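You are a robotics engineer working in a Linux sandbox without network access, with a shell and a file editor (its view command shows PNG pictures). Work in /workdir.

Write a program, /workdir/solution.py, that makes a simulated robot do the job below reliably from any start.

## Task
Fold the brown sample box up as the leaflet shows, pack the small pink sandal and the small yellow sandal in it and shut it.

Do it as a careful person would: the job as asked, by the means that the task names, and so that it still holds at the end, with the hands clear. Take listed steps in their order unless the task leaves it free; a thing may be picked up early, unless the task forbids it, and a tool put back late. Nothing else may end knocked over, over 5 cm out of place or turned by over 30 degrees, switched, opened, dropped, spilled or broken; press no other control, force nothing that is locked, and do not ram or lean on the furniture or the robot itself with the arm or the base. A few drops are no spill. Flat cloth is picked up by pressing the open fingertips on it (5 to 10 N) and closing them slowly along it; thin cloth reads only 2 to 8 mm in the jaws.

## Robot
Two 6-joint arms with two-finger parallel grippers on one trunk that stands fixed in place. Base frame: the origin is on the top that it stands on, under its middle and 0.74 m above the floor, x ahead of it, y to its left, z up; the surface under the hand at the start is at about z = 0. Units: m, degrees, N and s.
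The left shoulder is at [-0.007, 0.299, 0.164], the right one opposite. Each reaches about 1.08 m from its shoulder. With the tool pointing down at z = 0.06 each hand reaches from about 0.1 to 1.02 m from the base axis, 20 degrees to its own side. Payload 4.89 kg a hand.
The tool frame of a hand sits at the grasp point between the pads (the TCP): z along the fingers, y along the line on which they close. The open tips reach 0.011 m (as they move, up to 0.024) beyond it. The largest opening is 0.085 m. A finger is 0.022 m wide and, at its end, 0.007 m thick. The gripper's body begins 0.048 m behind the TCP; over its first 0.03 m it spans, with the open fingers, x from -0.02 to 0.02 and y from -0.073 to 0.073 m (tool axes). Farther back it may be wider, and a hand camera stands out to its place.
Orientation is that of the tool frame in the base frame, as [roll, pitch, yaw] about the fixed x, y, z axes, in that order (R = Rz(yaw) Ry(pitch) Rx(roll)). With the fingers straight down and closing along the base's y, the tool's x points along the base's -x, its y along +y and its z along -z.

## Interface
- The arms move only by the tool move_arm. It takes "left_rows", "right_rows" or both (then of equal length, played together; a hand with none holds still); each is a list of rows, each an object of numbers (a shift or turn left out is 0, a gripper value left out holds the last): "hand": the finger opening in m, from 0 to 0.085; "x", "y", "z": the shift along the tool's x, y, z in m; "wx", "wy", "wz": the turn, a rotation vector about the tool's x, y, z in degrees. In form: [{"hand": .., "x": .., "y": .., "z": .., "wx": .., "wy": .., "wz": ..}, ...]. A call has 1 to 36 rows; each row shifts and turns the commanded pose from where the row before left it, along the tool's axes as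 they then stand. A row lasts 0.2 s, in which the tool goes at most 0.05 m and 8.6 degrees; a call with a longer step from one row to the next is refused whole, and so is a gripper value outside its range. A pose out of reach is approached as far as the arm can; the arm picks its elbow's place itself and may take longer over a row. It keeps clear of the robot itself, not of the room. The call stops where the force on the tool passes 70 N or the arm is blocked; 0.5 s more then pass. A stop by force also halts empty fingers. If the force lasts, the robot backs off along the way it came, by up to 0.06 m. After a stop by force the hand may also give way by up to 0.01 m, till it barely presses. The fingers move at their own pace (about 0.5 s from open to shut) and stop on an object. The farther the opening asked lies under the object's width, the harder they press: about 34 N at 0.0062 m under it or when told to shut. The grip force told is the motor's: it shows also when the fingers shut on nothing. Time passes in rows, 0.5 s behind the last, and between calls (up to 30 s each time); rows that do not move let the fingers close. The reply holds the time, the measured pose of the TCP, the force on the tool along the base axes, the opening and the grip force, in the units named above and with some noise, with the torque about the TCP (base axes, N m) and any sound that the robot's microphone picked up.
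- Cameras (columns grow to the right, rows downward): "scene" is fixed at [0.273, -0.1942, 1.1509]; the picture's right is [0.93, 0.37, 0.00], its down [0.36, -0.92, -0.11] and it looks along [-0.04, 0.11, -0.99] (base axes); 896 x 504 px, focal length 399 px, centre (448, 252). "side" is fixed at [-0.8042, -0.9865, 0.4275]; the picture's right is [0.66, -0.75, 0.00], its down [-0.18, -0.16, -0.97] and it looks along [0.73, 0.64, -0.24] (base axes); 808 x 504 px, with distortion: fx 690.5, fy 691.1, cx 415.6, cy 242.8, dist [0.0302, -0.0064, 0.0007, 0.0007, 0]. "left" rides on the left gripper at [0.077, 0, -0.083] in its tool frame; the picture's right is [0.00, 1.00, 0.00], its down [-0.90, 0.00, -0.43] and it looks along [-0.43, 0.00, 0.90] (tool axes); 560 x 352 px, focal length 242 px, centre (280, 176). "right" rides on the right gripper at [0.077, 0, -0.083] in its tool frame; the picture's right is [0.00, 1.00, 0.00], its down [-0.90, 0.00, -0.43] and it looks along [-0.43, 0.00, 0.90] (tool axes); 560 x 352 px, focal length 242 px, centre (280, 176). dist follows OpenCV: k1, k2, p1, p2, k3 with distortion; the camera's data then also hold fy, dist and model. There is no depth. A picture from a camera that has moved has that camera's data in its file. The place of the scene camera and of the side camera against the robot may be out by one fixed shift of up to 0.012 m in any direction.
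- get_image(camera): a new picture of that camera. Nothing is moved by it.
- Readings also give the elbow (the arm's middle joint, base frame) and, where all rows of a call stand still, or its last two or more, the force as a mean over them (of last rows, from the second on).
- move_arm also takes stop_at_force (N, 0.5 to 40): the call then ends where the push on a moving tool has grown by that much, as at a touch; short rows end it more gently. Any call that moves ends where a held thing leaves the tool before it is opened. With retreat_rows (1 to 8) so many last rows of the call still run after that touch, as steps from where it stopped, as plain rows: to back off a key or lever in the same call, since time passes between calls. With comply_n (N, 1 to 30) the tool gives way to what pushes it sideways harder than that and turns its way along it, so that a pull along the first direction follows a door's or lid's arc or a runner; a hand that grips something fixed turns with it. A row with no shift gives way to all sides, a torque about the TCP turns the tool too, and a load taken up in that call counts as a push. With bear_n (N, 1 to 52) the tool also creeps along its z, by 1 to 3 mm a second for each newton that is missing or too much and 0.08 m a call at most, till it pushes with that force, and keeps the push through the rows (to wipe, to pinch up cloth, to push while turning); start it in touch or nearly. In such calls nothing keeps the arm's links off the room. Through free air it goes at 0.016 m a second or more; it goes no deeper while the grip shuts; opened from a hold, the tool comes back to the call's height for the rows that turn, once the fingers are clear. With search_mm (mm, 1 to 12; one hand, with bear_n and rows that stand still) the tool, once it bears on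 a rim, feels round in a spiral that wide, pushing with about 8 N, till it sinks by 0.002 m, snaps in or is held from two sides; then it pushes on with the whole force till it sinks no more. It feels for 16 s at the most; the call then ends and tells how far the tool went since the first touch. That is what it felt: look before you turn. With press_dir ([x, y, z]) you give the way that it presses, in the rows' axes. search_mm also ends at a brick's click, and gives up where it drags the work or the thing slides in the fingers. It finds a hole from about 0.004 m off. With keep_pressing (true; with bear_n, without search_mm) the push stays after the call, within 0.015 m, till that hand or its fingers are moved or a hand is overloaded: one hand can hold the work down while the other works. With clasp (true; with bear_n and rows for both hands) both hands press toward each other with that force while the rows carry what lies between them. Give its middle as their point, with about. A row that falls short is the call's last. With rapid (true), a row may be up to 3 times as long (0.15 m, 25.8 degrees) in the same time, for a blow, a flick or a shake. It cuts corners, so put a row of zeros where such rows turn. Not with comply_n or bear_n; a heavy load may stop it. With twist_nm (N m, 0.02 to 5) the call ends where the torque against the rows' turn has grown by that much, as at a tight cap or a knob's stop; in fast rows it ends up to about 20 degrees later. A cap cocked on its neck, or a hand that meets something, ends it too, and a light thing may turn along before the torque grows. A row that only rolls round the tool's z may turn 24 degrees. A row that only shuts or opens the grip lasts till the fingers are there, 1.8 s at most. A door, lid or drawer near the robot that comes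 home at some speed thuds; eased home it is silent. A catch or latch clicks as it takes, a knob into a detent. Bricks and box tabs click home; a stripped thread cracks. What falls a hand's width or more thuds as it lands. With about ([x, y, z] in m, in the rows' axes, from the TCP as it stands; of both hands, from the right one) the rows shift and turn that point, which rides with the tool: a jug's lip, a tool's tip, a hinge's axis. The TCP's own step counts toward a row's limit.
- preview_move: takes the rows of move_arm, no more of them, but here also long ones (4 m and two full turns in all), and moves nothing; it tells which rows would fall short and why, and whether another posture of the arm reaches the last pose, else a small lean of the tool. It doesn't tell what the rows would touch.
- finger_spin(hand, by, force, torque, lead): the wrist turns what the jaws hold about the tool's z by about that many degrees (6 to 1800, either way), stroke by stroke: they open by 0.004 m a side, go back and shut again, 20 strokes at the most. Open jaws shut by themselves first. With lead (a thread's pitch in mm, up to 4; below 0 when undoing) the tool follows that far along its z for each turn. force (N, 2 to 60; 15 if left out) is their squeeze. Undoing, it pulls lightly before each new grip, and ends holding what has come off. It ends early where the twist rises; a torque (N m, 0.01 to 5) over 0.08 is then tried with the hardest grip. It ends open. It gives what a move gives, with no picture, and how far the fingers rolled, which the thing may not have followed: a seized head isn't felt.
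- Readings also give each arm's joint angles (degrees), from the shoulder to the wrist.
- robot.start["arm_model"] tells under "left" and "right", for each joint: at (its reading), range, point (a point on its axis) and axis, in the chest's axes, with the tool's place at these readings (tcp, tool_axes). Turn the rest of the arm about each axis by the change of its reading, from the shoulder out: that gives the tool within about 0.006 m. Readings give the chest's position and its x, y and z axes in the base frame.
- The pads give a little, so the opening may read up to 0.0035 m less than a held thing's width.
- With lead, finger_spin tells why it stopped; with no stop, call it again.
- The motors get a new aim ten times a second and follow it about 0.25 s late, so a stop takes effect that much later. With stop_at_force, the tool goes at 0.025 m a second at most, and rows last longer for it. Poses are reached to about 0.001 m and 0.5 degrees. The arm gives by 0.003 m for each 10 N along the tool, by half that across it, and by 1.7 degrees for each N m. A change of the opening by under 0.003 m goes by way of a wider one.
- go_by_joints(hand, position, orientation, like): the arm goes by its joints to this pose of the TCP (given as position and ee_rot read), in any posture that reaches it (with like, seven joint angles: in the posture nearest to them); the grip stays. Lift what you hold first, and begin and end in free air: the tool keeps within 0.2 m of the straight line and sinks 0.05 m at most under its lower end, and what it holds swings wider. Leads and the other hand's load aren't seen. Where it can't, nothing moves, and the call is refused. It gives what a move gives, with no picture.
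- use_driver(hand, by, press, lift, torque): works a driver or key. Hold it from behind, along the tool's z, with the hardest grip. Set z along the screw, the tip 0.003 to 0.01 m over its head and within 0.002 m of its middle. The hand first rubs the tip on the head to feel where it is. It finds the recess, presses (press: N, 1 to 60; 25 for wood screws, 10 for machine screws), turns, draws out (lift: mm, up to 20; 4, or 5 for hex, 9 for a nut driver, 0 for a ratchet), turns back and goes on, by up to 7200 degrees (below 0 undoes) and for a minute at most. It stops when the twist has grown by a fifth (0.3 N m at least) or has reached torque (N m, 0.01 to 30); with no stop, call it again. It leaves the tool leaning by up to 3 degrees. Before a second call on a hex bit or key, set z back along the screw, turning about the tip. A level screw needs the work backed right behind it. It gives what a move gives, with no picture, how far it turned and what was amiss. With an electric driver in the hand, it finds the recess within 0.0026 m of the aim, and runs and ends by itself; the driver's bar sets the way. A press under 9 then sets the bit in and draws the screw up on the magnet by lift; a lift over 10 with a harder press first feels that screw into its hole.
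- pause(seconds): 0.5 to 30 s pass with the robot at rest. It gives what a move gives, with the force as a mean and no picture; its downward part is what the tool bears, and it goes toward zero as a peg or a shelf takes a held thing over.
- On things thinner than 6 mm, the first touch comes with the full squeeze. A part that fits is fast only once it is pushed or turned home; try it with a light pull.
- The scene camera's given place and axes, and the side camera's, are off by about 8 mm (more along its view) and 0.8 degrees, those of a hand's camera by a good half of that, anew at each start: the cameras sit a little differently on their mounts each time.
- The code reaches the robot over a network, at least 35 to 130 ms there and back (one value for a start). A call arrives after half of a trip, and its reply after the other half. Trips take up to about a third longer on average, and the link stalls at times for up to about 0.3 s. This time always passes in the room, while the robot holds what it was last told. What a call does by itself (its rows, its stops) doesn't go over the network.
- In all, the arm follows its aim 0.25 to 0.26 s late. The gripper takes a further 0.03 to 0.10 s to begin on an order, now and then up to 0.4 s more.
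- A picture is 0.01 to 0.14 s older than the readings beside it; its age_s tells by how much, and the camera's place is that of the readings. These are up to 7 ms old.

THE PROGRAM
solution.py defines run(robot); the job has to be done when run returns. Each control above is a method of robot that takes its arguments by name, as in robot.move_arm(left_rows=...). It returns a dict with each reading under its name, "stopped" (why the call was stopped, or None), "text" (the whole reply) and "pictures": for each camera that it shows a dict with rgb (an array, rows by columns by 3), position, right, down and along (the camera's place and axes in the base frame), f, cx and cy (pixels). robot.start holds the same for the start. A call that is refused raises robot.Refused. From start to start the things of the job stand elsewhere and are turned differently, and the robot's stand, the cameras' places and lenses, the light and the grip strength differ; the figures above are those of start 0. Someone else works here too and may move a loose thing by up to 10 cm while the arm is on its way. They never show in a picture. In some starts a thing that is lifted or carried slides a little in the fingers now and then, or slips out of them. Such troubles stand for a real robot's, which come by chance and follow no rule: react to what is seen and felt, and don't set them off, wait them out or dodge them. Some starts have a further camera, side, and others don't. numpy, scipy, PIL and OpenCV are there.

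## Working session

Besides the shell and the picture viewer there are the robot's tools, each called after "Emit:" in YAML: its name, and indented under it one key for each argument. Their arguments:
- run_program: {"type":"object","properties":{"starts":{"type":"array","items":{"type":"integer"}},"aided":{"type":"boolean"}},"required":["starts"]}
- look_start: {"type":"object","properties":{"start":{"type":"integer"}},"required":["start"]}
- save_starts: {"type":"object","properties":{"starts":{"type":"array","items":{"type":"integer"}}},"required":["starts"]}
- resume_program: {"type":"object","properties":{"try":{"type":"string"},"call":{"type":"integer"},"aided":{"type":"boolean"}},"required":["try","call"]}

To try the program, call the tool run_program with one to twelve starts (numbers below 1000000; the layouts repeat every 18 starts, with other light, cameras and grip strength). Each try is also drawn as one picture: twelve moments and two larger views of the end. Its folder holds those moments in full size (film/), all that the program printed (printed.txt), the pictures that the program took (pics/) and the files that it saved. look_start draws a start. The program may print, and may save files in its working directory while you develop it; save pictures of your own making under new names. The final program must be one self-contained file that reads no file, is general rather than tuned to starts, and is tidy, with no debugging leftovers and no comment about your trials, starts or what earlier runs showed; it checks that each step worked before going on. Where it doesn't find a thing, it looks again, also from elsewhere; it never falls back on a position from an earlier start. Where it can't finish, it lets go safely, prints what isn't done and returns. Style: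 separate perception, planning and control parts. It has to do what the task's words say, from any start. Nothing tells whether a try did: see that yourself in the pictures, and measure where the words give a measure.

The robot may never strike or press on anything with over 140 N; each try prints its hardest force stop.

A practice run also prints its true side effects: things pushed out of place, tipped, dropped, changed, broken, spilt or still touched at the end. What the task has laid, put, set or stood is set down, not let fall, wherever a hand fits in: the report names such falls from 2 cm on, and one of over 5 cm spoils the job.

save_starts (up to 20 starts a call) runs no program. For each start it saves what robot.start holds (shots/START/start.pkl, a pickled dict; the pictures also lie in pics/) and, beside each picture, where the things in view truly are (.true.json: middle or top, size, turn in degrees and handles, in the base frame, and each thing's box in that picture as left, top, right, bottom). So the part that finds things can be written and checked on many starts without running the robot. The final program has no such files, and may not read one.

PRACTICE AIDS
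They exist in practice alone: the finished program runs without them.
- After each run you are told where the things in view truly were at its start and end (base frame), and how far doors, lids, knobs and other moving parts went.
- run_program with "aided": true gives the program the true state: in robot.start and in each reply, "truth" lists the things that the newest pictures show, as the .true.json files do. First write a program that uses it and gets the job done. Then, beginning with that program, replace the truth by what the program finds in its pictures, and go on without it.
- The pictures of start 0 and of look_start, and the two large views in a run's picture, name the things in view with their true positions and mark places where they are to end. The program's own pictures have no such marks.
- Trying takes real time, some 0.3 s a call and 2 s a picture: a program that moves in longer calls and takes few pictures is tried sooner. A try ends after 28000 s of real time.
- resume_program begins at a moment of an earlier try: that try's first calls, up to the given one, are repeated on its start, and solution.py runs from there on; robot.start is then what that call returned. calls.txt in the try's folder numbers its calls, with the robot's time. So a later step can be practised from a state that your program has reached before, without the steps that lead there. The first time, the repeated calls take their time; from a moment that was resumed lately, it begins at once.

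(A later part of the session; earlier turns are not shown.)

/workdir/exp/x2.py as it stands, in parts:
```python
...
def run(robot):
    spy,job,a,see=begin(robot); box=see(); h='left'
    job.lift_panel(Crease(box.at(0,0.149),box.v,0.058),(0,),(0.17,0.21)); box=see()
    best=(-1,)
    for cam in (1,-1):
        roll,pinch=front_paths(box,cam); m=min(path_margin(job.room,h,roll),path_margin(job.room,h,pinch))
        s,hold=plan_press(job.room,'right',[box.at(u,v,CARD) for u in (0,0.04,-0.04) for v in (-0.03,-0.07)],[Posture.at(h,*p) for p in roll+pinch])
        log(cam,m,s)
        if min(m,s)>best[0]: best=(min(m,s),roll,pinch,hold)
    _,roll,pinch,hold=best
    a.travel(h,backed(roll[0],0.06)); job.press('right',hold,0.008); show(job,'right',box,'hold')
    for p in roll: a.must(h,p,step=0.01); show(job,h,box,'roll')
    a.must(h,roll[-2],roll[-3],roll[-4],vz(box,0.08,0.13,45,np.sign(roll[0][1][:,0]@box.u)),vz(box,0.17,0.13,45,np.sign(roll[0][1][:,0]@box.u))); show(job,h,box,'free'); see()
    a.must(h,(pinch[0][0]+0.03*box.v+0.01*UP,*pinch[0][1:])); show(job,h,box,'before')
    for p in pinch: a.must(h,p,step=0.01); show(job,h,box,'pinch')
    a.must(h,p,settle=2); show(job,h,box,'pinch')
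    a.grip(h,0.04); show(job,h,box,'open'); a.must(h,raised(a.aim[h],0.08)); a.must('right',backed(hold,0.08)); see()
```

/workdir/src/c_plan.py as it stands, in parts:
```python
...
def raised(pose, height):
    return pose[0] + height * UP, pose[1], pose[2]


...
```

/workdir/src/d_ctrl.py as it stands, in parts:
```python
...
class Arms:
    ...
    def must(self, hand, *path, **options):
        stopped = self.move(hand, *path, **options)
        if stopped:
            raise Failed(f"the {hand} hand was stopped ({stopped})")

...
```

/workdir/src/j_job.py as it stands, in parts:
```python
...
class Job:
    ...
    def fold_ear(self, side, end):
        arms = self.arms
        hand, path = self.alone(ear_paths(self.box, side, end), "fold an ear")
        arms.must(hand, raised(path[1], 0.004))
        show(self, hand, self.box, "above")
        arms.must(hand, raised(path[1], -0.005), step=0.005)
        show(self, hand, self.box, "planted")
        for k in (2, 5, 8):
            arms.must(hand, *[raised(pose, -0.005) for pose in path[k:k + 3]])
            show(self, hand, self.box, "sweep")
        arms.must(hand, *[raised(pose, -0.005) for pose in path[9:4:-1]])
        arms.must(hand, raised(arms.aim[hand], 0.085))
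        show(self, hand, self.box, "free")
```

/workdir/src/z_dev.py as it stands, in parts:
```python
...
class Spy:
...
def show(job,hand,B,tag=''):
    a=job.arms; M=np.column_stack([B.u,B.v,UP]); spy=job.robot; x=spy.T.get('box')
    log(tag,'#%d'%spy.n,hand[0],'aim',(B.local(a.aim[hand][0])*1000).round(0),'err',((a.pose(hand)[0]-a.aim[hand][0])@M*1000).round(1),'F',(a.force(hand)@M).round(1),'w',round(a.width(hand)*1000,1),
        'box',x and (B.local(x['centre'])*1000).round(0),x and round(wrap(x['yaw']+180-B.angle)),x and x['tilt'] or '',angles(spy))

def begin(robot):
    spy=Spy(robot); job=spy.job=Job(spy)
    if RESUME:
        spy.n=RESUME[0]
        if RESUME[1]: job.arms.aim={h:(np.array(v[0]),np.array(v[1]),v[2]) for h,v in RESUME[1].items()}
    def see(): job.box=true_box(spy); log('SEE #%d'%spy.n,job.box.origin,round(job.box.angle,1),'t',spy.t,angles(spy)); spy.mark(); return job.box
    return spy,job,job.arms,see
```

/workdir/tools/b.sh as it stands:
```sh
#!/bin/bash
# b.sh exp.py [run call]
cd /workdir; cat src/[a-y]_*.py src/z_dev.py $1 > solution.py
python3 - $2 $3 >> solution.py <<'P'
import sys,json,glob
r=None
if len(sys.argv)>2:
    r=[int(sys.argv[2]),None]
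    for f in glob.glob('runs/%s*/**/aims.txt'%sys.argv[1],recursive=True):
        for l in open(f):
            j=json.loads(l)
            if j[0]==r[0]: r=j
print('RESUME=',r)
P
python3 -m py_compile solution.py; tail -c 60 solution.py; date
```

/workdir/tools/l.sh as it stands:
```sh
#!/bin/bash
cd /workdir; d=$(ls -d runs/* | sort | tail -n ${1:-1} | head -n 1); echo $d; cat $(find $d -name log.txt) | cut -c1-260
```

```bash
cd /workdir; for r in 017_start4 018_start4 019_start4; do echo == $r; ls runs/$r; head -3 runs/$r/calls.txt | cut -c1-200; echo ...; tail -4 runs/$r/calls.txt | cut -c1-200; cut -c1-40 runs/$r/aims.txt | tail -3; done; cat runs/018_start4/log.txt | cut -c1-260
```

```text
== 017_start4
calls.txt
film
film.png
log.txt
pics
printed.txt
solution.py
1 5.3 s move_arm
2 7.9 s move_arm
3 8.0 s get_image
...
59 126.4 s move_arm
60 128.3 s move_arm
61 130.9 s move_arm
62 132.1 s move_arm
== 018_start4
aims.txt
calls.txt
film
film.png
log.txt
printed.txt
solution.py
1 5.3 s move_arm
2 7.9 s move_arm
3 7.9 s get_image
...
72 153.0 s move_arm
73 154.0 s move_arm
74 156.5 s move_arm
75 157.4 s move_arm
[72, {"left": [[0.002709713471941405, -0
[73, {"left": [[0.0027097134719414042, -
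[74, {"left": [[0.024698638490498664, -0
== 019_start4
aims.txt
calls.txt
film
film.png
log.txt
printed.txt
solution.py
1 5.3 s move_arm
2 7.9 s move_arm
3 7.9 s get_image
...
68 145.5 s move_arm
69 148.1 s move_arm
70 149.2 s move_arm
71 153.6 s move_arm
[70, {"left": [[0.10697659410532923, -0.
[70, {"left": [[0.10697659410532923, -0.
SEE #52 [ 0.169 -0.207  0.   ] -12.9 t 0 lfe=-1 ls=69 rbe=4 rfe=-1 rs=70
above #55 l aim [107.  74.  24.] err [-2.   1.1 -0.4] F [-0.8 -0.2 -0.4] w 77.3 box [-2. -0.  2.] 0  lbe=-1 lfe=2 ls=70 rbe=4 rfe=-1 rs=70
planted #56 l aim [107.  74.  15.] err [-1.5  0.3  3.1] F [-2.3  1.1  7.7] w 78.4 box [-3. -1.  2.] 1  lbe=-1 lfe=2 ls=70 rbe=4 rfe=-1 rs=70
sweep #57 l aim [82. 74. 19.] err [-0.4  0.6  1.4] F [ 2.1 -0.6  6.7] w 64.2 box [-3. -1.  2.] 1  lbe=-1 lfe=68 ls=87 rbe=4 rfe=-1 rs=69
sweep #58 l aim [73. 59. 22.] err [-0.6  1.4  2.2] F [0.1 3.2 8.2] w 38.5 box [-6. -5.  2.] 1  lbe=-1 lfe=105 ls=72 rbe=3 rfe=-1 rs=67
sweep #59 l aim [79. 43. 23.] err [-1.3  5.7  4.4] F [ 3.3 15.3 13.1] w 16.7 box [  3. -14.   4.] 4 2 bw=-2 fw=2 lbe=-1 lfe=129 ls=68 rbe=-27 rfe=-2 rs=78
  NOTE #61 ['stopped in row 3 (left hand): the held thing left the tool; the commanded pose is now the measured one']
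free #62 l aim [ 77.  70. 105.] err [ 0.1  0.8 -0.8] F [ 0.1 -0.4 -0.4] w 55.3 box [  2. -14.   2.] 1  lbe=-1 lfe=66 ls=61 rbe=-18 rfe=-1 rs=74
SEE #62 [ 0.168 -0.221  0.   ] -11.8 t 136.7 lbe=-1 lfe=66 ls=61 rbe=-18 rfe=-1 rs=74
above #64 l aim [-107.   74.   24.] err [ 0.   0.1 -0.8] F [ 0.1 -0.2  0.1] w 77.0 box [0. 0. 2.] 0  lbe=-1 lfe=66 ls=61 rbe=-18 rfe=-1 rs=74
planted #65 l aim [-107.   74.   15.] err [ 0.1 -1.1  3.2] F [-1.2 -0.8  8.6] w 78.4 box [0. 0. 2.] 0  lbe=-1 lfe=66 ls=61 rbe=-18 rfe=3 rs=75
sweep #66 l aim [-82.  74.  19.] err [-0.9  0.1  2.1] F [-0.7 -0.   7.5] w 63.9 box [-1. -1.  2.] -1  lbe=-1 lfe=66 ls=61 rbe=-22 rfe=65 rs=92
sweep #67 l aim [-73.  59.  22.] err [-0.5  0.3  2.6] F [0.6 2.5 5.9] w 37.6 box [-0. -9.  2.] -3  lbe=-1 lfe=66 ls=61 rbe=-21 rfe=104 rs=78
sweep #68 l aim [-79.  43.  23.] err [-0.1 -0.   3.6] F [-2.2  2.1 10.6] w 6.9 box [-25. -36.   2.] -19  lbe=-1 lfe=65 ls=61 rbe=-16 rfe=131 rs=74
free #70 l aim [-77.  70. 105.] err [-0.6  0.6 -0.4] F [ 0.6 -0.2 -0.6] w 55.2 box [-28. -38.   2.] -19  lbe=-1 lfe=65 ls=61 rbe=-15 rfe=67 rs=73
SEE #70 [ 0.133 -0.252  0.   ] -30.6 t 149.8 lbe=-1 lfe=65 ls=61 rbe=-15 rfe=67 rs=73
above #72 l aim [-107.  -74.   24.] err [-0.2  0.6  0.6] F [-0.4 -0.   0.3] w 77.2 box [ 3. -1.  2.] 1  lbe=-1 lfe=65 ls=61 rbe=-13 rfe=67 rs=73
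planted #73 l aim [-107.  -74.   15.] err [-0.5 -0.6  6. ] F [-3.5  3.3 11.2] w 78.9 box [ 3. -1.  2.] 1  lbe=-1 lfe=65 ls=61 rbe=-13 rfe=67 rs=71
sweep #74 l aim [-82. -74.  19.] err [-2.7 -1.1  3.8] F [-6.1 -1.3  8.1] w 63.9 box [-55.  49.   2.] 44  lbe=-1 lfe=65 ls=61 rbe=-40 rfe=66 rs=92 wt=1
  NOTE #75 ["left hand out of reach, approached as far as the arm can: row 1 (row 1: the arm would meet the robot's body; short by 0.003 m and 4.0 degrees)"]cut: runs/017_start4/aims.txt: No such file or directory
```

View /workdir/start0/pics/000_scene.png

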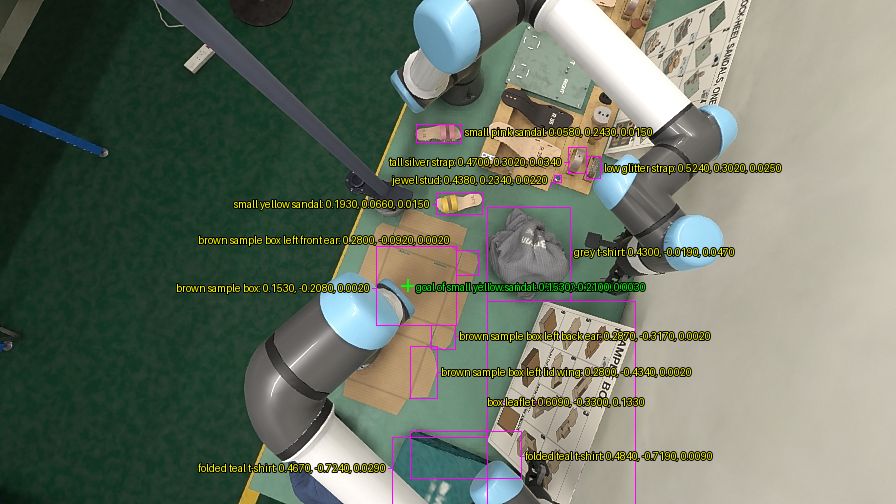

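```bash
cd /workdir; ls v pics | head -60; cat runs/019_start4/log.txt | cut -c1-250; diff <(head -70 runs/018_start4/calls.txt) <(head -70 runs/019_start4/calls.txt) | head -60; sed -n 45,56p runs/017_start4/calls.txt
```

```text
pics:

v:
a.jpg
b.jpg
sc0.jpg
sc1.jpg
sc2.jpg
SEE #70 [ 0.16  -0.237  0.   ] -13.4 t 0 lbe=-1 lfe=56 ls=70 rbe=-4 rfe=-1 rs=54
55c55
< 55 125.6 s move_arm
---
> 55 125.5 s move_arm
57,70c57,70
< 57 128.5 s move_arm
< 58 130.3 s move_arm
< 59 132.1 s move_arm
< 60 134.7 s move_arm
< 61 135.7 s move_arm
< 62 136.7 s move_arm
< 63 138.3 s move_arm
< 64 139.5 s move_arm
< 65 140.4 s move_arm
< 66 142.4 s move_arm
< 67 144.2 s move_arm
< 68 146.0 s move_arm
< 69 148.6 s move_arm
< 70 149.8 s move_arm
---
> 57 127.5 s move_arm
> 58 129.5 s move_arm
> 59 131.3 s move_arm
> 60 133.8 s move_arm
> 61 135.0 s move_arm
> 62 136.0 s move_arm
> 63 137.8 s move_arm
> 64 139.0 s move_arm
> 65 140.0 s move_arm
> 66 141.9 s move_arm
> 67 143.7 s move_arm
> 68 145.5 s move_arm
> 69 148.1 s move_arm
> 70 149.2 s move_arm
45 101.5 s move_arm
46 103.4 s move_arm
47 104.4 s move_arm
48 105.8 s move_arm
49 108.8 s move_arm
50 111.2 s move_arm
51 113.4 s move_arm
52 114.4 s move_arm
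53 118.2 s move_arm
54 119.2 s move_arm
55 120.2 s move_arm
56 122.3 s move_arm
```

View /workdir/runs/018_start4/film.png

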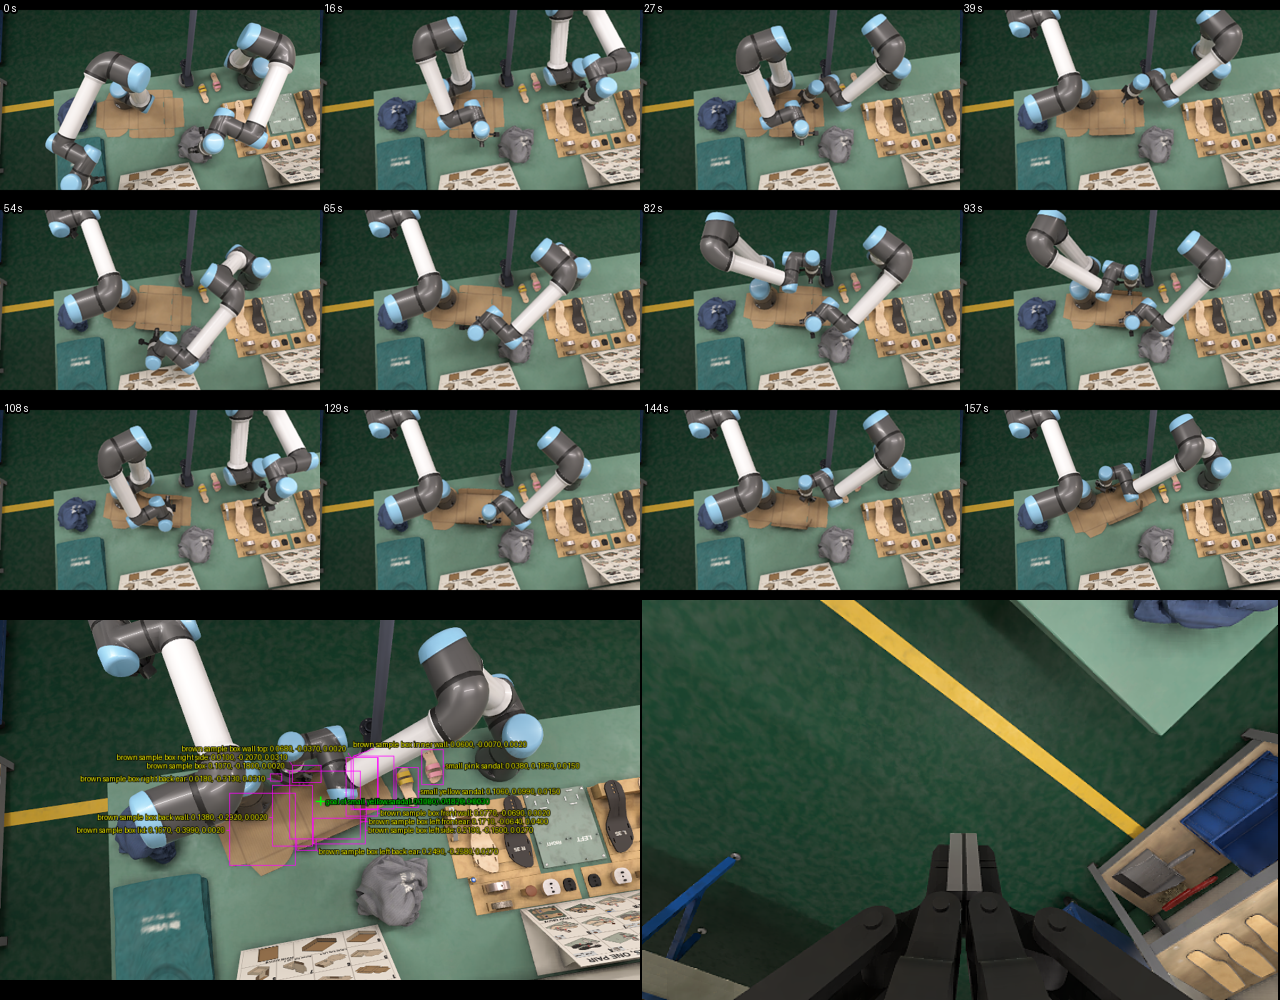

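```bash
cd /workdir; python3 - <<'P'
import re
s=open('src/j_job.py').read()
s=s.replace('''        for k in (2, 5, 8):
            arms.must(hand, *[raised(pose, -0.005) for pose in path[k:k + 3]])
            show(self, hand, self.box, "sweep")
        arms.must(hand, *[raised(pose, -0.005) for pose in path[9:4:-1]])
''','''        arms.must(hand, *[raised(pose, -0.005) for pose in path[2:]])
        show(self, hand, self.box, "sweep")
        arms.must(hand, *[raised(pose, -0.005) for pose in path[7:3:-1]])
''')
open('src/j_job.py','w').write(s)
s=open('exp/x2.py').read()
s=s.replace("spy,job,a,see=begin(robot); box=see(); h='left'\n","spy,job,a,see=begin(robot); box=see(); h='left'\n    for s in (1,-1): job.fold_ear(s,1); box=see()\n")
open('exp/x2.py','w').write(s)
P
tools/b.sh exp/x2.py 017 52
```

```text
a.must('right',backed(hold,0.08)); see()
RESUME= [52, None]
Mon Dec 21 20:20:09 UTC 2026
```

Emit:
resume_program:
  try: "017_start4"
  call: 52
  aided: true

```text
start 4: the program crashed; ended at 202 s after 45 calls; force stops 1, the hardest at 74 N; side effects: sample box is still touched; sample box inner is still touched; picture: runs/020_start4/film.png
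truly, at the start (base frame, m): brown sample box middle [0.184, -0.26, 0.002], turned 173.0 degrees; small pink sandal middle [0.038, 0.195, 0.015], turned 5.0 degrees; brown sample box inside top [0.184, -0.262, 0.003], turned 173.0 degrees; small yellow sandal middle [0.106, 0.099, 0.015], turned -174.0 degrees; grey t-shirt middle [0.43, -0.019, 0.047]; folded teal t-shirt middle [0.467, -0.724, 0.029], turned -89.0 degrees; folded teal t-shirt middle [0.484, -0.719, 0.009], turned -91.0 degrees; brown sample box left front ear middle [0.327, -0.165, 0.002], turned to -0.0 degrees (shut 90.0, open 0.0); box leaflet middle [0.626, -0.286, 0.133], turned -88.0 degrees; jewel stud middle [0.438, 0.234, 0.022], turned 0.0 degrees; brown sample box left lid wing middle [0.274, -0.503, 0.002], turned to 0.0 degrees (shut 90.0, open 0.0); brown sample box inner wall middle [0.206, -0.082, 0.002], turned to -0.0 degrees (shut 90.0, open 0.0); brown sample box wall top middle [0.202, -0.113, 0.002], turned to -0.0 degrees (shut 90.0, open 0.0); brown sample box left side middle [0.314, -0.276, 0.002], turned to 0.0 degrees (shut 90.0, open 0.0); bent shank middle [0.257, 0.212, 0.035], turned 0.0 degrees; brown sample box left back ear middle [0.3, -0.388, 0.002], turned to 0.0 degrees (shut 90.0, open 0.0)
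truly, at the end (base frame, m): brown sample box middle [0.162, -0.24, 0.002], turned 159.0 degrees; small pink sandal middle [0.038, 0.195, 0.015], turned 5.0 degrees; brown sample box inside top [0.161, -0.242, 0.003], turned 159.0 degrees; small yellow sandal middle [0.106, 0.099, 0.015], turned -174.0 degrees; brown sample box inner wall middle [0.18, -0.191, 0.073], turned to 64.2 degrees (shut 90.0, open 0.0); brown sample box wall top middle [0.19, -0.165, 0.063], turned to 5.8 degrees (shut 90.0, open 0.0); brown sample box front wall middle [0.192, -0.162, 0.031], turned to 95.0 degrees (shut 90.0, open 0.0); brown sample box left back ear middle [0.227, -0.386, 0.028], turned to -1.0 degrees (shut 90.0, open 0.0); brown sample box left side middle [0.267, -0.281, 0.028], turned to 66.4 degrees (shut 90.0, open 0.0); brown sample box back wall middle [0.12, -0.348, 0.002], turned to 0.1 degrees (shut 90.0, open 0.0); brown sample box left front ear middle [0.27, -0.206, 0.039], turned to 114.0 degrees (shut 90.0, open 0.0); brown sample box right front ear middle [0.104, -0.142, 0.039], turned to 114.2 degrees (shut 90.0, open 0.0); brown sample box right side middle [0.056, -0.2, 0.028], turned to 66.2 degrees (shut 90.0, open 0.0); brown sample box right back ear middle [0.017, -0.305, 0.029], turned to 2.6 degrees (shut 90.0, open 0.0); brown sample box lid middle [0.08, -0.452, 0.002], turned to -0.1 degrees (shut 90.0, open 0.0); brown sample box left lid wing middle [0.191, -0.498, 0.002], turned to 0.2 degrees (shut 90.0, open 0.0)
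truly, parts that move: brown sample box left front ear turns from 90 (shut) to 0 (open) degrees: -0 at the start, -1 to 117.1 on the way, 114 at the end; brown sample box left lid wing turns from 90 (shut) to 0 (open) degrees: 0 at the start, 0 to 0.2 on the way, 0.2 at the end; brown sample box inner wall turns from 90 (shut) to 0 (open) degrees: -0 at the start, -0 to 81.7 on the way, 64.2 at the end; brown sample box wall top turns from 90 (shut) to 0 (open) degrees: -0 at the start, -0 to 13.2 on the way, 5.8 at the end; brown sample box left side turns from 90 (shut) to 0 (open) degrees: 0 at the start, 0 to 70.2 on the way, 66.4 at the end; brown sample box left back ear turns from 90 (shut) to 0 (open) degrees: 0 at the start, -1 to 0 on the way, -1 at the end; brown sample box right side turns from 90 (shut) to 0 (open) degrees: 69.8 at the start, 59.9 to 75.6 on the way, 66.2 at the end; brown sample box right front ear turns from 90 (shut) to 0 (open) degrees: -1.1 at the start, -1.1 to 117.2 on the way, 114.2 at the end
Traceback (most recent call last):
  File "solution.py", line 750, in run
    for p in roll: a.must(h,p,step=0.01); show(job,h,box,'roll')
                   ~~~~~~^^^^^^^^^^^^^^^
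  File "solution.py", line 409, in must
    raise Failed(f"the {hand} hand was stopped ({stopped})")
<run_path>.Failed: the left hand was stopped (stopped in row 3 (left hand): the force on the tool passed its limit at 74 N (the readings are from after the stop); the commanded pose is now the measured one)
```

```bash
cd /workdir; tools/l.sh | cut -c1-250
```

```text
runs/020_start4
SEE #52 [ 0.169 -0.207  0.   ] -12.9 t 0 lfe=-1 ls=69 rbe=4 rfe=-1 rs=70
above #55 l aim [107.  74.  24.] err [-1.8  1.1  0. ] F [ 1.3 -0.1  0. ] w 77.3 box [-2. -0.  2.] 0  lbe=-1 lfe=2 ls=70 rbe=4 rfe=-1 rs=70
planted #56 l aim [107.  74.  15.] err [-1.2  0.2  3.4] F [-1.2 -0.3  8.1] w 78.4 box [-3. -1.  2.] 1  lbe=-1 lfe=3 ls=70 rbe=4 rfe=-1 rs=70
sweep #57 l aim [73. 55. 23.] err [-1.2  1.4  2.6] F [-0.2  2.2  6.6] w 34.3 box [-5. -7.  2.] 0  lbe=-1 lfe=108 ls=70 rbe=3 rfe=-1 rs=67
  NOTE #59 ['stopped in row 2 (left hand): the held thing left the tool; the commanded pose is now the measured one']
free #60 l aim [ 82.  74. 104.] err [-0.2  0.5 -0.5] F [-1.  -1.1  0.9] w 63.1 box [ -1. -14.   2.] -3  lbe=-1 lfe=54 ls=70 rbe=2 rfe=-1 rs=67
SEE #60 [ 0.165 -0.22   0.   ] -15.7 t 134.5 lbe=-1 lfe=54 ls=70 rbe=2 rfe=-1 rs=67
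above #62 l aim [-107.   74.   24.] err [ 0.2 -0.1 -0.1] F [ 0.4  0.9 -0.3] w 76.9 box [ 2. -0.  2.] 0  lbe=-1 lfe=54 ls=70 rbe=2 rfe=1 rs=67
planted #63 l aim [-107.   74.   15.] err [-0.1 -0.7  3.9] F [-3.6 -0.3  9.4] w 78.6 box [ 3. -2.  2.] -1  lbe=-1 lfe=54 ls=70 rbe=2 rfe=1 rs=67
  NOTE #64 ['stopped in row 13 (left hand): the held thing left the tool; the commanded pose is now the measured one']
sweep #65 l aim [-73.  55.  23.] err [-0.1 -0.1  2.6] F [-1.7  2.6  9.8] w 30.4 box [ -0. -15.   2.] -6  lbe=-1 lfe=54 ls=70 rbe=3 rfe=110 rs=73
free #67 l aim [-82.  74. 104.] err [ 1.   0.9 -0. ] F [ 0.8 -0.5 -0.7] w 62.6 box [ -1. -17.   2.] -5  lbe=-1 lfe=54 ls=70 rbe=3 rfe=54 rs=68
SEE #67 [ 0.159 -0.236  0.   ] -21.0 t 145.6 lbe=-1 lfe=54 ls=70 rbe=3 rfe=54 rs=68
hold #72 r aim [ 13. -16.  13.] err [ 1.5  2.6 13.6] F [-6.7 -1.  51.6] w 0.2 box [0. 0. 1.] 0  lbe=-1 lfe=54 ls=70 rbe=3 rfe=54 rs=68
down #74 l aim [  0. 222.  23.] err [1.2 1.1 1.1] F [-1.  -0.3  2.8] w 0.0 box [0. 0. 1.] 0  lbe=-1 lfe=54 ls=70 rbe=3 rfe=54 rs=68
push #75 l aim [  0. 204.  23.] err [0.8 6.8 1.5] F [-0.9 23.2  8.7] w 0.0 box [0. 0. 1.] 0  lbe=-1 lfe=54 ls=70 rbe=3 rfe=54 rs=68
20 #76 l aim [  0. 201.  40.] err [ 0.7  7.2 -1.7] F [ 1.1 23.   4.6] w 0.0 box [ 0. -1.  1.] 0  iw=8 lbe=-1 lfe=54 ls=70 rbe=3 rfe=54 rs=68 wt=7
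40 #77 l aim [  0. 192.  55.] err [0.7 6.9 2.3] F [-2.  22.6 12. ] w 0.0 box [ 0. -1.  1.] 0  iw=23 lbe=-1 lfe=54 ls=70 rbe=3 rfe=54 rs=68 wt=13
60 #78 l aim [  0. 179.  67.] err [1.1 3.3 5. ] F [-3.6 13.8 18.1] w 0.0 box [ 0. -1.  1.] 0  iw=54 lbe=-1 lfe=54 ls=70 rbe=3 rfe=54 rs=68 wt=6
top #79 l aim [  0. 156.  77.] err [0.8 0.5 3.7] F [-1.1  2.4 10.8] w 0.0 box [ 0. -1.  1.] 0  iw=82 lbe=-1 lfe=54 ls=70 rbe=3 rfe=54 rs=68 wt=7
free #81 l aim [  0. 199. 136.] err [-0.2  0.4 -0.9] F [-0.4  0.9 -0.6] w 0.0 box [4. 1. 2.] 0  iw=38 lbe=-1 lfe=54 ls=70 rbe=3 rfe=54 rs=68
SEE #81 [ 0.163 -0.237  0.   ] -21.0 t 171.0 iw=38 lbe=-1 lfe=54 ls=70 rbe=3 rfe=54 rs=68
1 -0.02131122758985292 0.02243687424561503
-1 0.029987286064566285 0.022171520920933274
hold #85 r aim [ 53. -65.  15.] err [ 0.9  1.7 11.2] F [-5.5 -0.6 48.4] w 0.2 box [-1. -0.  1.] 0  iw=38 lbe=-1 lfe=54 ls=70 rbe=3 rs=68
roll #86 l aim [  0. 227.  47.] err [ 0.1  0.8 -0.5] F [ 0.7 -0.5  0.7] w 0.0 box [-1. -0.  1.] 0  iw=38 lbe=-1 lfe=54 ls=70 rbe=3 rfe=54 rs=68
roll #87 l aim [  0. 212.  26.] err [-0.  -0.1 -0.3] F [-0.5 -0.5 -1.1] w 0.0 box [-1. -0.  1.] 0  iw=38 lbe=-1 lfe=54 ls=70 rbe=3 rfe=54 rs=68
roll #88 l aim [  0. 183.  26.] err [0.4 0.6 0.1] F [ 1.   2.1 -0.9] w 0.0 box [-1. -0.  1.] 0  fw=3 iw=51 lbe=-1 lfe=54 ls=70 rbe=3 rfe=54 rs=68 wt=4
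roll #89 l aim [  0. 176.  38.] err [ 0.5  1.3 -0.4] F [-1.1  2.8 -0.6] w 0.0 box [-1. -0.  1.] 0  fw=11 iw=56 lbe=-1 lfe=54 ls=70 rbe=3 rfe=54 rs=68 wt=5
roll #90 l aim [  0. 163.  53.] err [0.5 2.2 0.1] F [-0.7  8.   1.1] w 0.0 box [-1. -0.  1.] 0  fw=23 iw=66 lbe=-1 lfe=54 ls=70 rbe=3 rfe=54 rs=68 wt=8
roll #91 l aim [  0. 142.  65.] err [0.4 4.1 3.8] F [-3.7 13.5 12.2] w 0.0 box [-1. -0.  1.] 0  fw=42 iw=79 lbe=-1 lfe=62 ls=64 rbe=3 rfe=62 rs=64 wt=13
roll #92 l aim [ -0. 124.  75.] err [0.3 2.7 6.2] F [-3.4 10.6 17.9] w 0.0 box [-1. -0.  1.] 0  fw=63 iw=69 lbe=-1 lfe=75 ls=62 rbe=3 rfe=75 rs=62 wt=11
roll #93 l aim [  0. 114.  93.] err [ 0.7  0.2 -0.1] F [0.6 1.6 0. ] w 0.0 box [-1. -0.  1.] 0  fw=73 iw=51 lbe=-1 lfe=80 ls=61 rbe=3 rfe=80 rs=61 wt=4
roll #94 l aim [ -0.  92. 115.] err [0.2 0.9 0.4] F [-0.7  1.2  1. ] w 0.0 box [-1. -0.  1.] 0  fw=70 iw=57 lbe=-1 lfe=78 ls=60 rbe=3 rfe=78 rs=60 wt=5
roll #95 l aim [  0.  69. 105.] err [0.8 0.5 1.5] F [-1.4  0.8  3.9] w 0.0 box [-1. -0.  1.] 0  fw=82 iw=65 lbe=-1 lfe=92 ls=62 rbe=3 rfe=92 rs=62 wt=7
roll #96 l aim [ 0. 60. 83.] err [ 1.6 -1.8 10.2] F [-0.6 -8.5 25.9] w 0.0 box [-1. -0.  1.] 0  fw=96 iw=66 lbe=-1 lfe=117 ls=65 rbe=3 rfe=117 rs=65 wt=6
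  NOTE #97 ['stopped in row 3 (left hand): the force on the tool passed its limit at 74 N (the readings are from after the stop); the commanded pose is now the measured one']
```

```bash
cd /workdir; cat tools/s4.py tools/s3.py; grep -n "def foot" -A28 tools/srch.py; cat tools/summ.py; cat runs/017_start4/log.txt | cut -c1-200 | head -50
```

```text
exec(''.join(open('/workdir/src/'+f).read() for f in ('a_base.py','b_kin.py','c_plan.py','d_ctrl.py','e_fold.py')))
src=open('/workdir/tools/srch.py').read(); exec(src[src.index('def outline'):src.index('def lifters')].replace('B.o[','B.origin['))
from multiprocessing import Pool
room=Room(); f=lambda b:'%s%3d'%(b[1][0][0],b[0]*1000) if b[0]>0 else '  - '
def job(a):
    B=Box(*a); bad={k:round(float(v),3) for k,v in foot(B,'FB').items() if v<0}
    if any(v<-0.015 for k,v in bad.items() if k not in('base',)): return
    bad['ear']=round(min(np.linalg.norm(B.at(u,v)[:2]-(0.06,-0.42)) for v in (-0.142,-0.07,0,0.07,0.142) for u in (-0.125,-0.09,-0.058,0.058,0.09,0.125))-0.095,3)
    if bad['ear']<0.005: return
    R=side_crease(B,-1); L=side_crease(B,1)
    o=['Lfold',f(plan_alone(room,overfold_paths(L,85,138,(0,.04,-.04)))),'Rlift',f(plan_lift(room,R,(-.07,0),(.1,.16))),'Rfold',f(plan_alone(room,overfold_paths(R,48,138,(0,-.05)))),'ears LF RF LB RB']
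    o+=[f(plan_alone(room,ear_paths(B,s,e))) for e in (1,-1) for s in (1,-1)]
    o+=['F',f(plan_lift(room,Crease(B.at(0,INNER_V),B.v,INNER),(-.07,0,.07),(.03,.1,.17)))]
    return ' '.join(map(str,[a,*o,bad]))
if __name__=='__main__':
  with Pool(2) as p:
    for r in p.map(job,[(x,y,az) for az in range(-120,121,10) for x in (0.10,0.13,0.16,0.19,0.22,0.25,0.28) for y in (-0.17,-0.19,-0.21,-0.23,-0.25,-0.27)],1):
        if r: print(r)
exec(''.join(open('/workdir/src/'+f).read() for f in ('a_base.py','b_kin.py','c_plan.py','d_ctrl.py','e_fold.py')))
src=open('/workdir/tools/srch.py').read(); exec(src[src.index('def outline'):src.index('def lifters')].replace('B.o[','B.origin['))
from multiprocessing import Pool
room=Room(); f=lambda b:'%s%3d'%(b[1][0][0],b[0]*1000) if b[0]>0 else '  - '
def job(a):
    B=Box(*a); bad={k:round(float(v),3) for k,v in foot(B,'FB').items() if v<0}
    if any(v<-0.015 for k,v in bad.items() if k not in('base','sandal')): return
    bad['ear']=round(min(np.linalg.norm(B.at(u,-0.142)[:2]-(0.06,-0.42)) for u in (-0.16,-0.12,-0.09,-0.058))-0.095,3)
    if bad['ear']<0.005: return
    R=side_crease(B,-1); L=side_crease(B,1)
    o=['Lfold',f(plan_alone(room,overfold_paths(L,85,138,(0,.04,-.04)))),'Rlift',f(plan_lift(room,R,(-.07,0),(.1,.16))),'Rfold',f(plan_alone(room,overfold_paths(R,48,138,(0,-.05)))),'ears LF RF LB RB']
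    o+=[f(plan_alone(room,ear_paths(B,s,e))) for e in (1,-1) for s in (1,-1)]
    o+=['F',f(plan_lift(room,Crease(B.at(0,INNER_V),B.v,INNER),(-.07,0,.07),(.03,.1,.17)))]
    return ' '.join(map(str,[a,*o,bad]))
if __name__=='__main__':
  with Pool(2) as p:
    for r in p.map(job,[(x,y,az) for az in (5,10,15,20,25,30) for x in (0.18,0.20,0.22,0.24) for y in (-0.13,-0.15,-0.17)],1):
        if r: print(r)
22:def foot(B,parts):
23-    q=outline(parts); p=B.o[:2]+q[:,:1]*B.u[:2]+q[:,1:]*B.v[:2]
24-    n=lambda c:np.linalg.norm(p-c,axis=1).min()
25-    return dict(shirt=n((0.43,-0.015))-0.12,pole=n((0,0))-0.055,leaf=0.485-p[p[:,1]>-0.55,0].max(),teal=np.maximum(0.28-p[:,0],p[:,1]+0.525).min(),blue=n((0.125,-0.69))-0.13,
26-      sandal=-0.02-p[(p[:,0]>0.03)&(p[:,0]<0.33),1].max(),base=n((0.06,-0.42))-0.076)
27-def lifters(h,B,c,out,L,ss,leans=(0,15,-15,30,-30),yaws=(90,-90)):
28-    al=cross(UP,out); res=[]
29-    for s,lean,yaw in itertools.product(ss,leans,yaws):
30-        R=turn(out,lean)@pointing_down(azimuth(out)+yaw)
31-        Ps=[Posture.at(h,c+s*al+out*r+UP*z-0.024*R[:,2],R,0) for r,z in ((L+0.015,0),(L*0.45,L*0.85))]
32-        m=min(margin(P) for P in Ps)
33-        if m>0: res.append((m,s,lean,yaw,Ps))
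34-    return res
35-def holders(h,tip):
36-    res=[]
37-    for lean in (0,20,35):
38-        for az in (range(0,360,45) if lean else [0]):
39-            for yaw in range(0,360,60):
40-                R=pointing_down(yaw,lean,az); P=Posture.at(h,tip-0.024*R[:,2],R,0); m=margin(P)
41-                if m>0: res.append((m,lean,az,yaw,P))
42-    return res
43-def best_lift(B,c,out,L,ss,ds,hands=HANDS,**kw):
44-    best=(-1,); al=cross(UP,out)
45-    for h in hands:
46-        Ls=lifters(h,B,c,out,L,ss,**kw)
47-        for s in ss:
48-            Lk=[l for l in Ls if l[1]==s]
49-            if not Lk: continue
50-            for d in ds:
import json,pickle,glob,sys
for s in sorted(int(x.split('/')[1]) for x in glob.glob('shots/*')):
    T={}
    for f in glob.glob(f'shots/{s}/pics/*.true.json'):
        for o in json.load(open(f))['things']: T[o['name']]=o
    d=pickle.load(open(f'shots/{s}/start.pkl','rb'))
    g=lambda n:(T[n]['centre'][:2],T[n]['yaw']) if n in T else None
    am=d['arm_model']
    print(s,'box',g('brown sample box'),'P',g('small pink sandal'),'Y',g('small yellow sandal'),'L',am['left']['point'][0],'R',am['right']['point'][0],d['chest position'])
['bent shank', 'box', 'grey t-shirt', 'heel tip', 'inside', 'jewel stud', 'low glitter strap', 'padded heel pin', 'pegged heel', 'right footbed', 'right slotted sole', 'small pink sandal', 'small yell
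SEE [ 0.184 -0.26   0.   ] -7.0 t 0
hold #7 l aim [-59.  67.  16.] err [ 0.9 -0.3 11.3] F [ 0.3  4.8 25.1] w 0.0 box [0. 0. 2.] 0  
down #9 r aim [175.  60.  23.] err [-1.5 -0.1  1.1] F [-0.8 -0.1  4.2] w 0.0 box [0. 0. 2.] 0  
push #10 r aim [157.  60.  23.] err [4.7 0.3 2. ] F [17.2 -0.8  0.6] w 0.0 box [-2. -1.  2.] 0  
20 #11 r aim [153.  60.  40.] err [4.4 0.1 2.4] F [16.9 -1.1  2.1] w 0.0 box [-2. -1.  2.] 0  ls=19
40 #12 r aim [145.  60.  56.] err [ 3.8 -0.2  3.2] F [14.5  0.7  6.5] w 0.0 box [-2. -1.  2.] 0  ls=38
60 #13 r aim [132.  60.  68.] err [3.2 0.1 4.5] F [ 9.2 -3.3  9.9] w 0.0 box [-2. -1.  2.] 0  ls=57
top #14 r aim [111.  60.  68.] err [ 4.5 -0.1 11.2] F [ 9.3 -5.  27.7] w 0.0 box [-2. -1.  2.] 0  ls=78
free #16 r aim [151.  60. 136.] err [-0.8 -0.4  0.1] F [0.7 0.2 0.3] w 0.0 box [-2.  1.  2.] 0  ls=36
SEE [ 0.182 -0.259  0.   ] -7.219021891692364 t 33.4
at #19 l aim [130.  -0.  42.] err [-0.3 -1.1 -0.1] F [0.8 0.5 0.9] w 40.0 box [0. 0. 2.] 0  ls=36
shut #20 l aim [130.  -0.  42.] err [ 0.4 -1.5  4.3] F [-1.   0.3  9.8] w 3.4 box [-4. -1.  2.] 0  ls=53
there #21 l aim [130.  -0.  42.] err [ 1.1 -1.4  4.3] F [ 1.  -2.6  8.4] w 3.4 box [-4. -2.  2.] 1  ls=54
free #23 l aim [170.  -0. 100.] err [-0.8  1.3  1.1] F [-1.2  0.2 -1.3] w 39.9 box [-6. -1.  2.] 1  ls=36
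SEE [ 0.164 -0.205  0.   ] -13.09474906649632 t 48.1
at #25 l aim [132.  -0.  41.] err [-0.2  0.   0.6] F [-0.7 -0.6  0.6] w 39.9 box [0. 0. 2.] 0  ls=36
shut #26 l aim [132.  -0.  41.] err [-0.3 -0.3  2.6] F [-0.5 -1.5  6.7] w 2.7 box [-4. -1.  2.] 0  ls=51
over #27 l aim [64. -0. 35.] err [0.7 0.2 3.1] F [ 0.2 -0.1  6.1] w 2.7 box [ 3. -1.  2.] 0  lbe=-2 lfe=-2 ls=137
free #30 l aim [136.  -0. 117.] err [1.1 1.4 1. ] F [ 1.3 -0.2 -0.1] w 40.0 box [-1. -0.  2.] 0  lbe=-1 lfe=-1 ls=70
SEE [ 0.163 -0.205  0.   ] -13.09474906649632 t 64.4
hold #35 l aim [65. 62. 16.] err [-0.5 -0.5 12.2] F [-7.4  2.6 30.4] w 0.0 box [ 0. -1.  2.] 0  lbe=-1 lfe=-1 ls=70
down #37 r aim [-175.   60.   23.] err [ 0.  -0.7  1.3] F [-0.5 -5.8 17.9] w 0.0 box [ 0. -1.  2.] 0  lbe=-1 lfe=-1 ls=70
push #38 r aim [-156.   60.   23.] err [-3.9 -0.7  1.2] F [-11.8  -1.4   4.5] w 0.0 box [ 3. -0.  2.] 0  lbe=-1 lfe=-1 ls=70
20 #39 r aim [-153.   60.   40.] err [-3.5 -1.4 -0.8] F [-12.1   0.1  -0.1] w 0.0 box [ 4. -1.  2.] 0  lbe=-1 lfe=-1 ls=70 rs=16
40 #40 r aim [-145.   60.   56.] err [-3.9 -1.4  0.2] F [-13.   -0.5   3.6] w 0.0 box [ 4. -1.  2.] 0  lbe=-1 lfe=-1 ls=70 rs=35
60 #41 r aim [-132.   60.   68.] err [-3.  -1.7  2.9] F [-12.7  -4.3  10.8] w 0.0 box [ 4. -1.  2.] 0  lbe=-1 lfe=-1 ls=70 rs=55
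top #42 r aim [-111.   60.   68.] err [-2.2 -1.2  8.9] F [-9.9 -7.  28.8] w 0.0 box [ 4. -1.  2.] 0  lbe=-1 lfe=-1 ls=70 rs=79
free #44 r aim [-151.   60.  136.] err [-0.1 -1.6 -0.6] F [ 0.1  0.3 -0.4] w 0.0 box [ 4. -1.  2.] 0  lbe=-1 lfe=-1 ls=70 rs=37
SEE [ 0.167 -0.207  0.   ] -13.305239393762804 t 95.7
at #47 r aim [-135.   50.   39.] err [-0.9 -1.2 -0.2] F [ 0.9  1.1 -0.6] w 40.2 box [0. 0. 2.] 0  lfe=-1 ls=70 rs=37
shut #48 r aim [-135.   50.   39.] err [-0.9 -0.5  1.6] F [ 1.9 -0.9  5.4] w 3.0 box [ 1. -1.  2.] -1  lfe=-1 ls=70 rs=47
over #49 r aim [-64.  50.  35.] err [-0.3 -0.4  2.2] F [1.1 0.8 7.9] w 3.0 box [-2.  1.  2.] 0  lbe=-1 lfe=-1 ls=69 rbe=-13 rfe=-2 rs=138
free #52 r aim [-126.   50.  119.] err [-1.2 -1.   0.5] F [-0.5 -0.6 -0.1] w 40.3 box [ 0. -1.  2.] 0  lfe=-1 ls=69 rfe=-1 rs=70
SEE [ 0.167 -0.208  0.   ] -13.671337852188799 t 114.4
above #54 r aim [107.  74.  24.] err [ 0.  -1.7  1.2] F [0.  1.2 5.2] w 78.0 box [-27.  -4.   2.] 3  lbe=-1 lfe=8 ls=19 rfe=-1 rs=70
planted #55 r aim [107.  74.  15.] err [-0.5 -1.1  2.5] F [-0.  -0.4  7.8] w 79.3 box [-28.  -7.   3.] 4 1 lfe=18 ls=3 rfe=-1 rs=70
  NOTE #56 ['stopped in row 7 (right hand): the held thing left the tool; the commanded pose is now the measured one']
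sweep #57 r aim [82. 74. 19.] err [ 0.5 -0.6  1.7] F [-0.9 -0.6  7.9] w 62.2 box [-46. -23.   2.] 12  lfe=1 rfe=-1 rs=66
  NOTE #58 ['stopped in row 6 (right hand): the held thing left the tool; the commanded pose is now the measured one']
sweep #59 r aim [73. 59. 22.] err [1.1 1.5 2.1] F [0.5 4.3 7.9] w 38.7 box [-49. -30.   2.] 13  lfe=2 rfe=-1 rs=66
sweep #60 r aim [79. 43. 23.] err [0.2 1.3 3.9] F [-2.6  2.9 12.6] w 0.6 box [-49. -36.   2.] 13  lfe=4 rfe=-1 rs=66
free #62 r aim [ 77.  70. 105.] err [-0.4 -0.5 -0.7] F [ 0.1 -0.4 -0.6] w 55.5 box [-47. -37.   2.] 11  lfe=3 ls=20 rfe=-1 rs=66
SEE [ 0.113 -0.233  0.   ] -2.654191314543823 t 132.1
```

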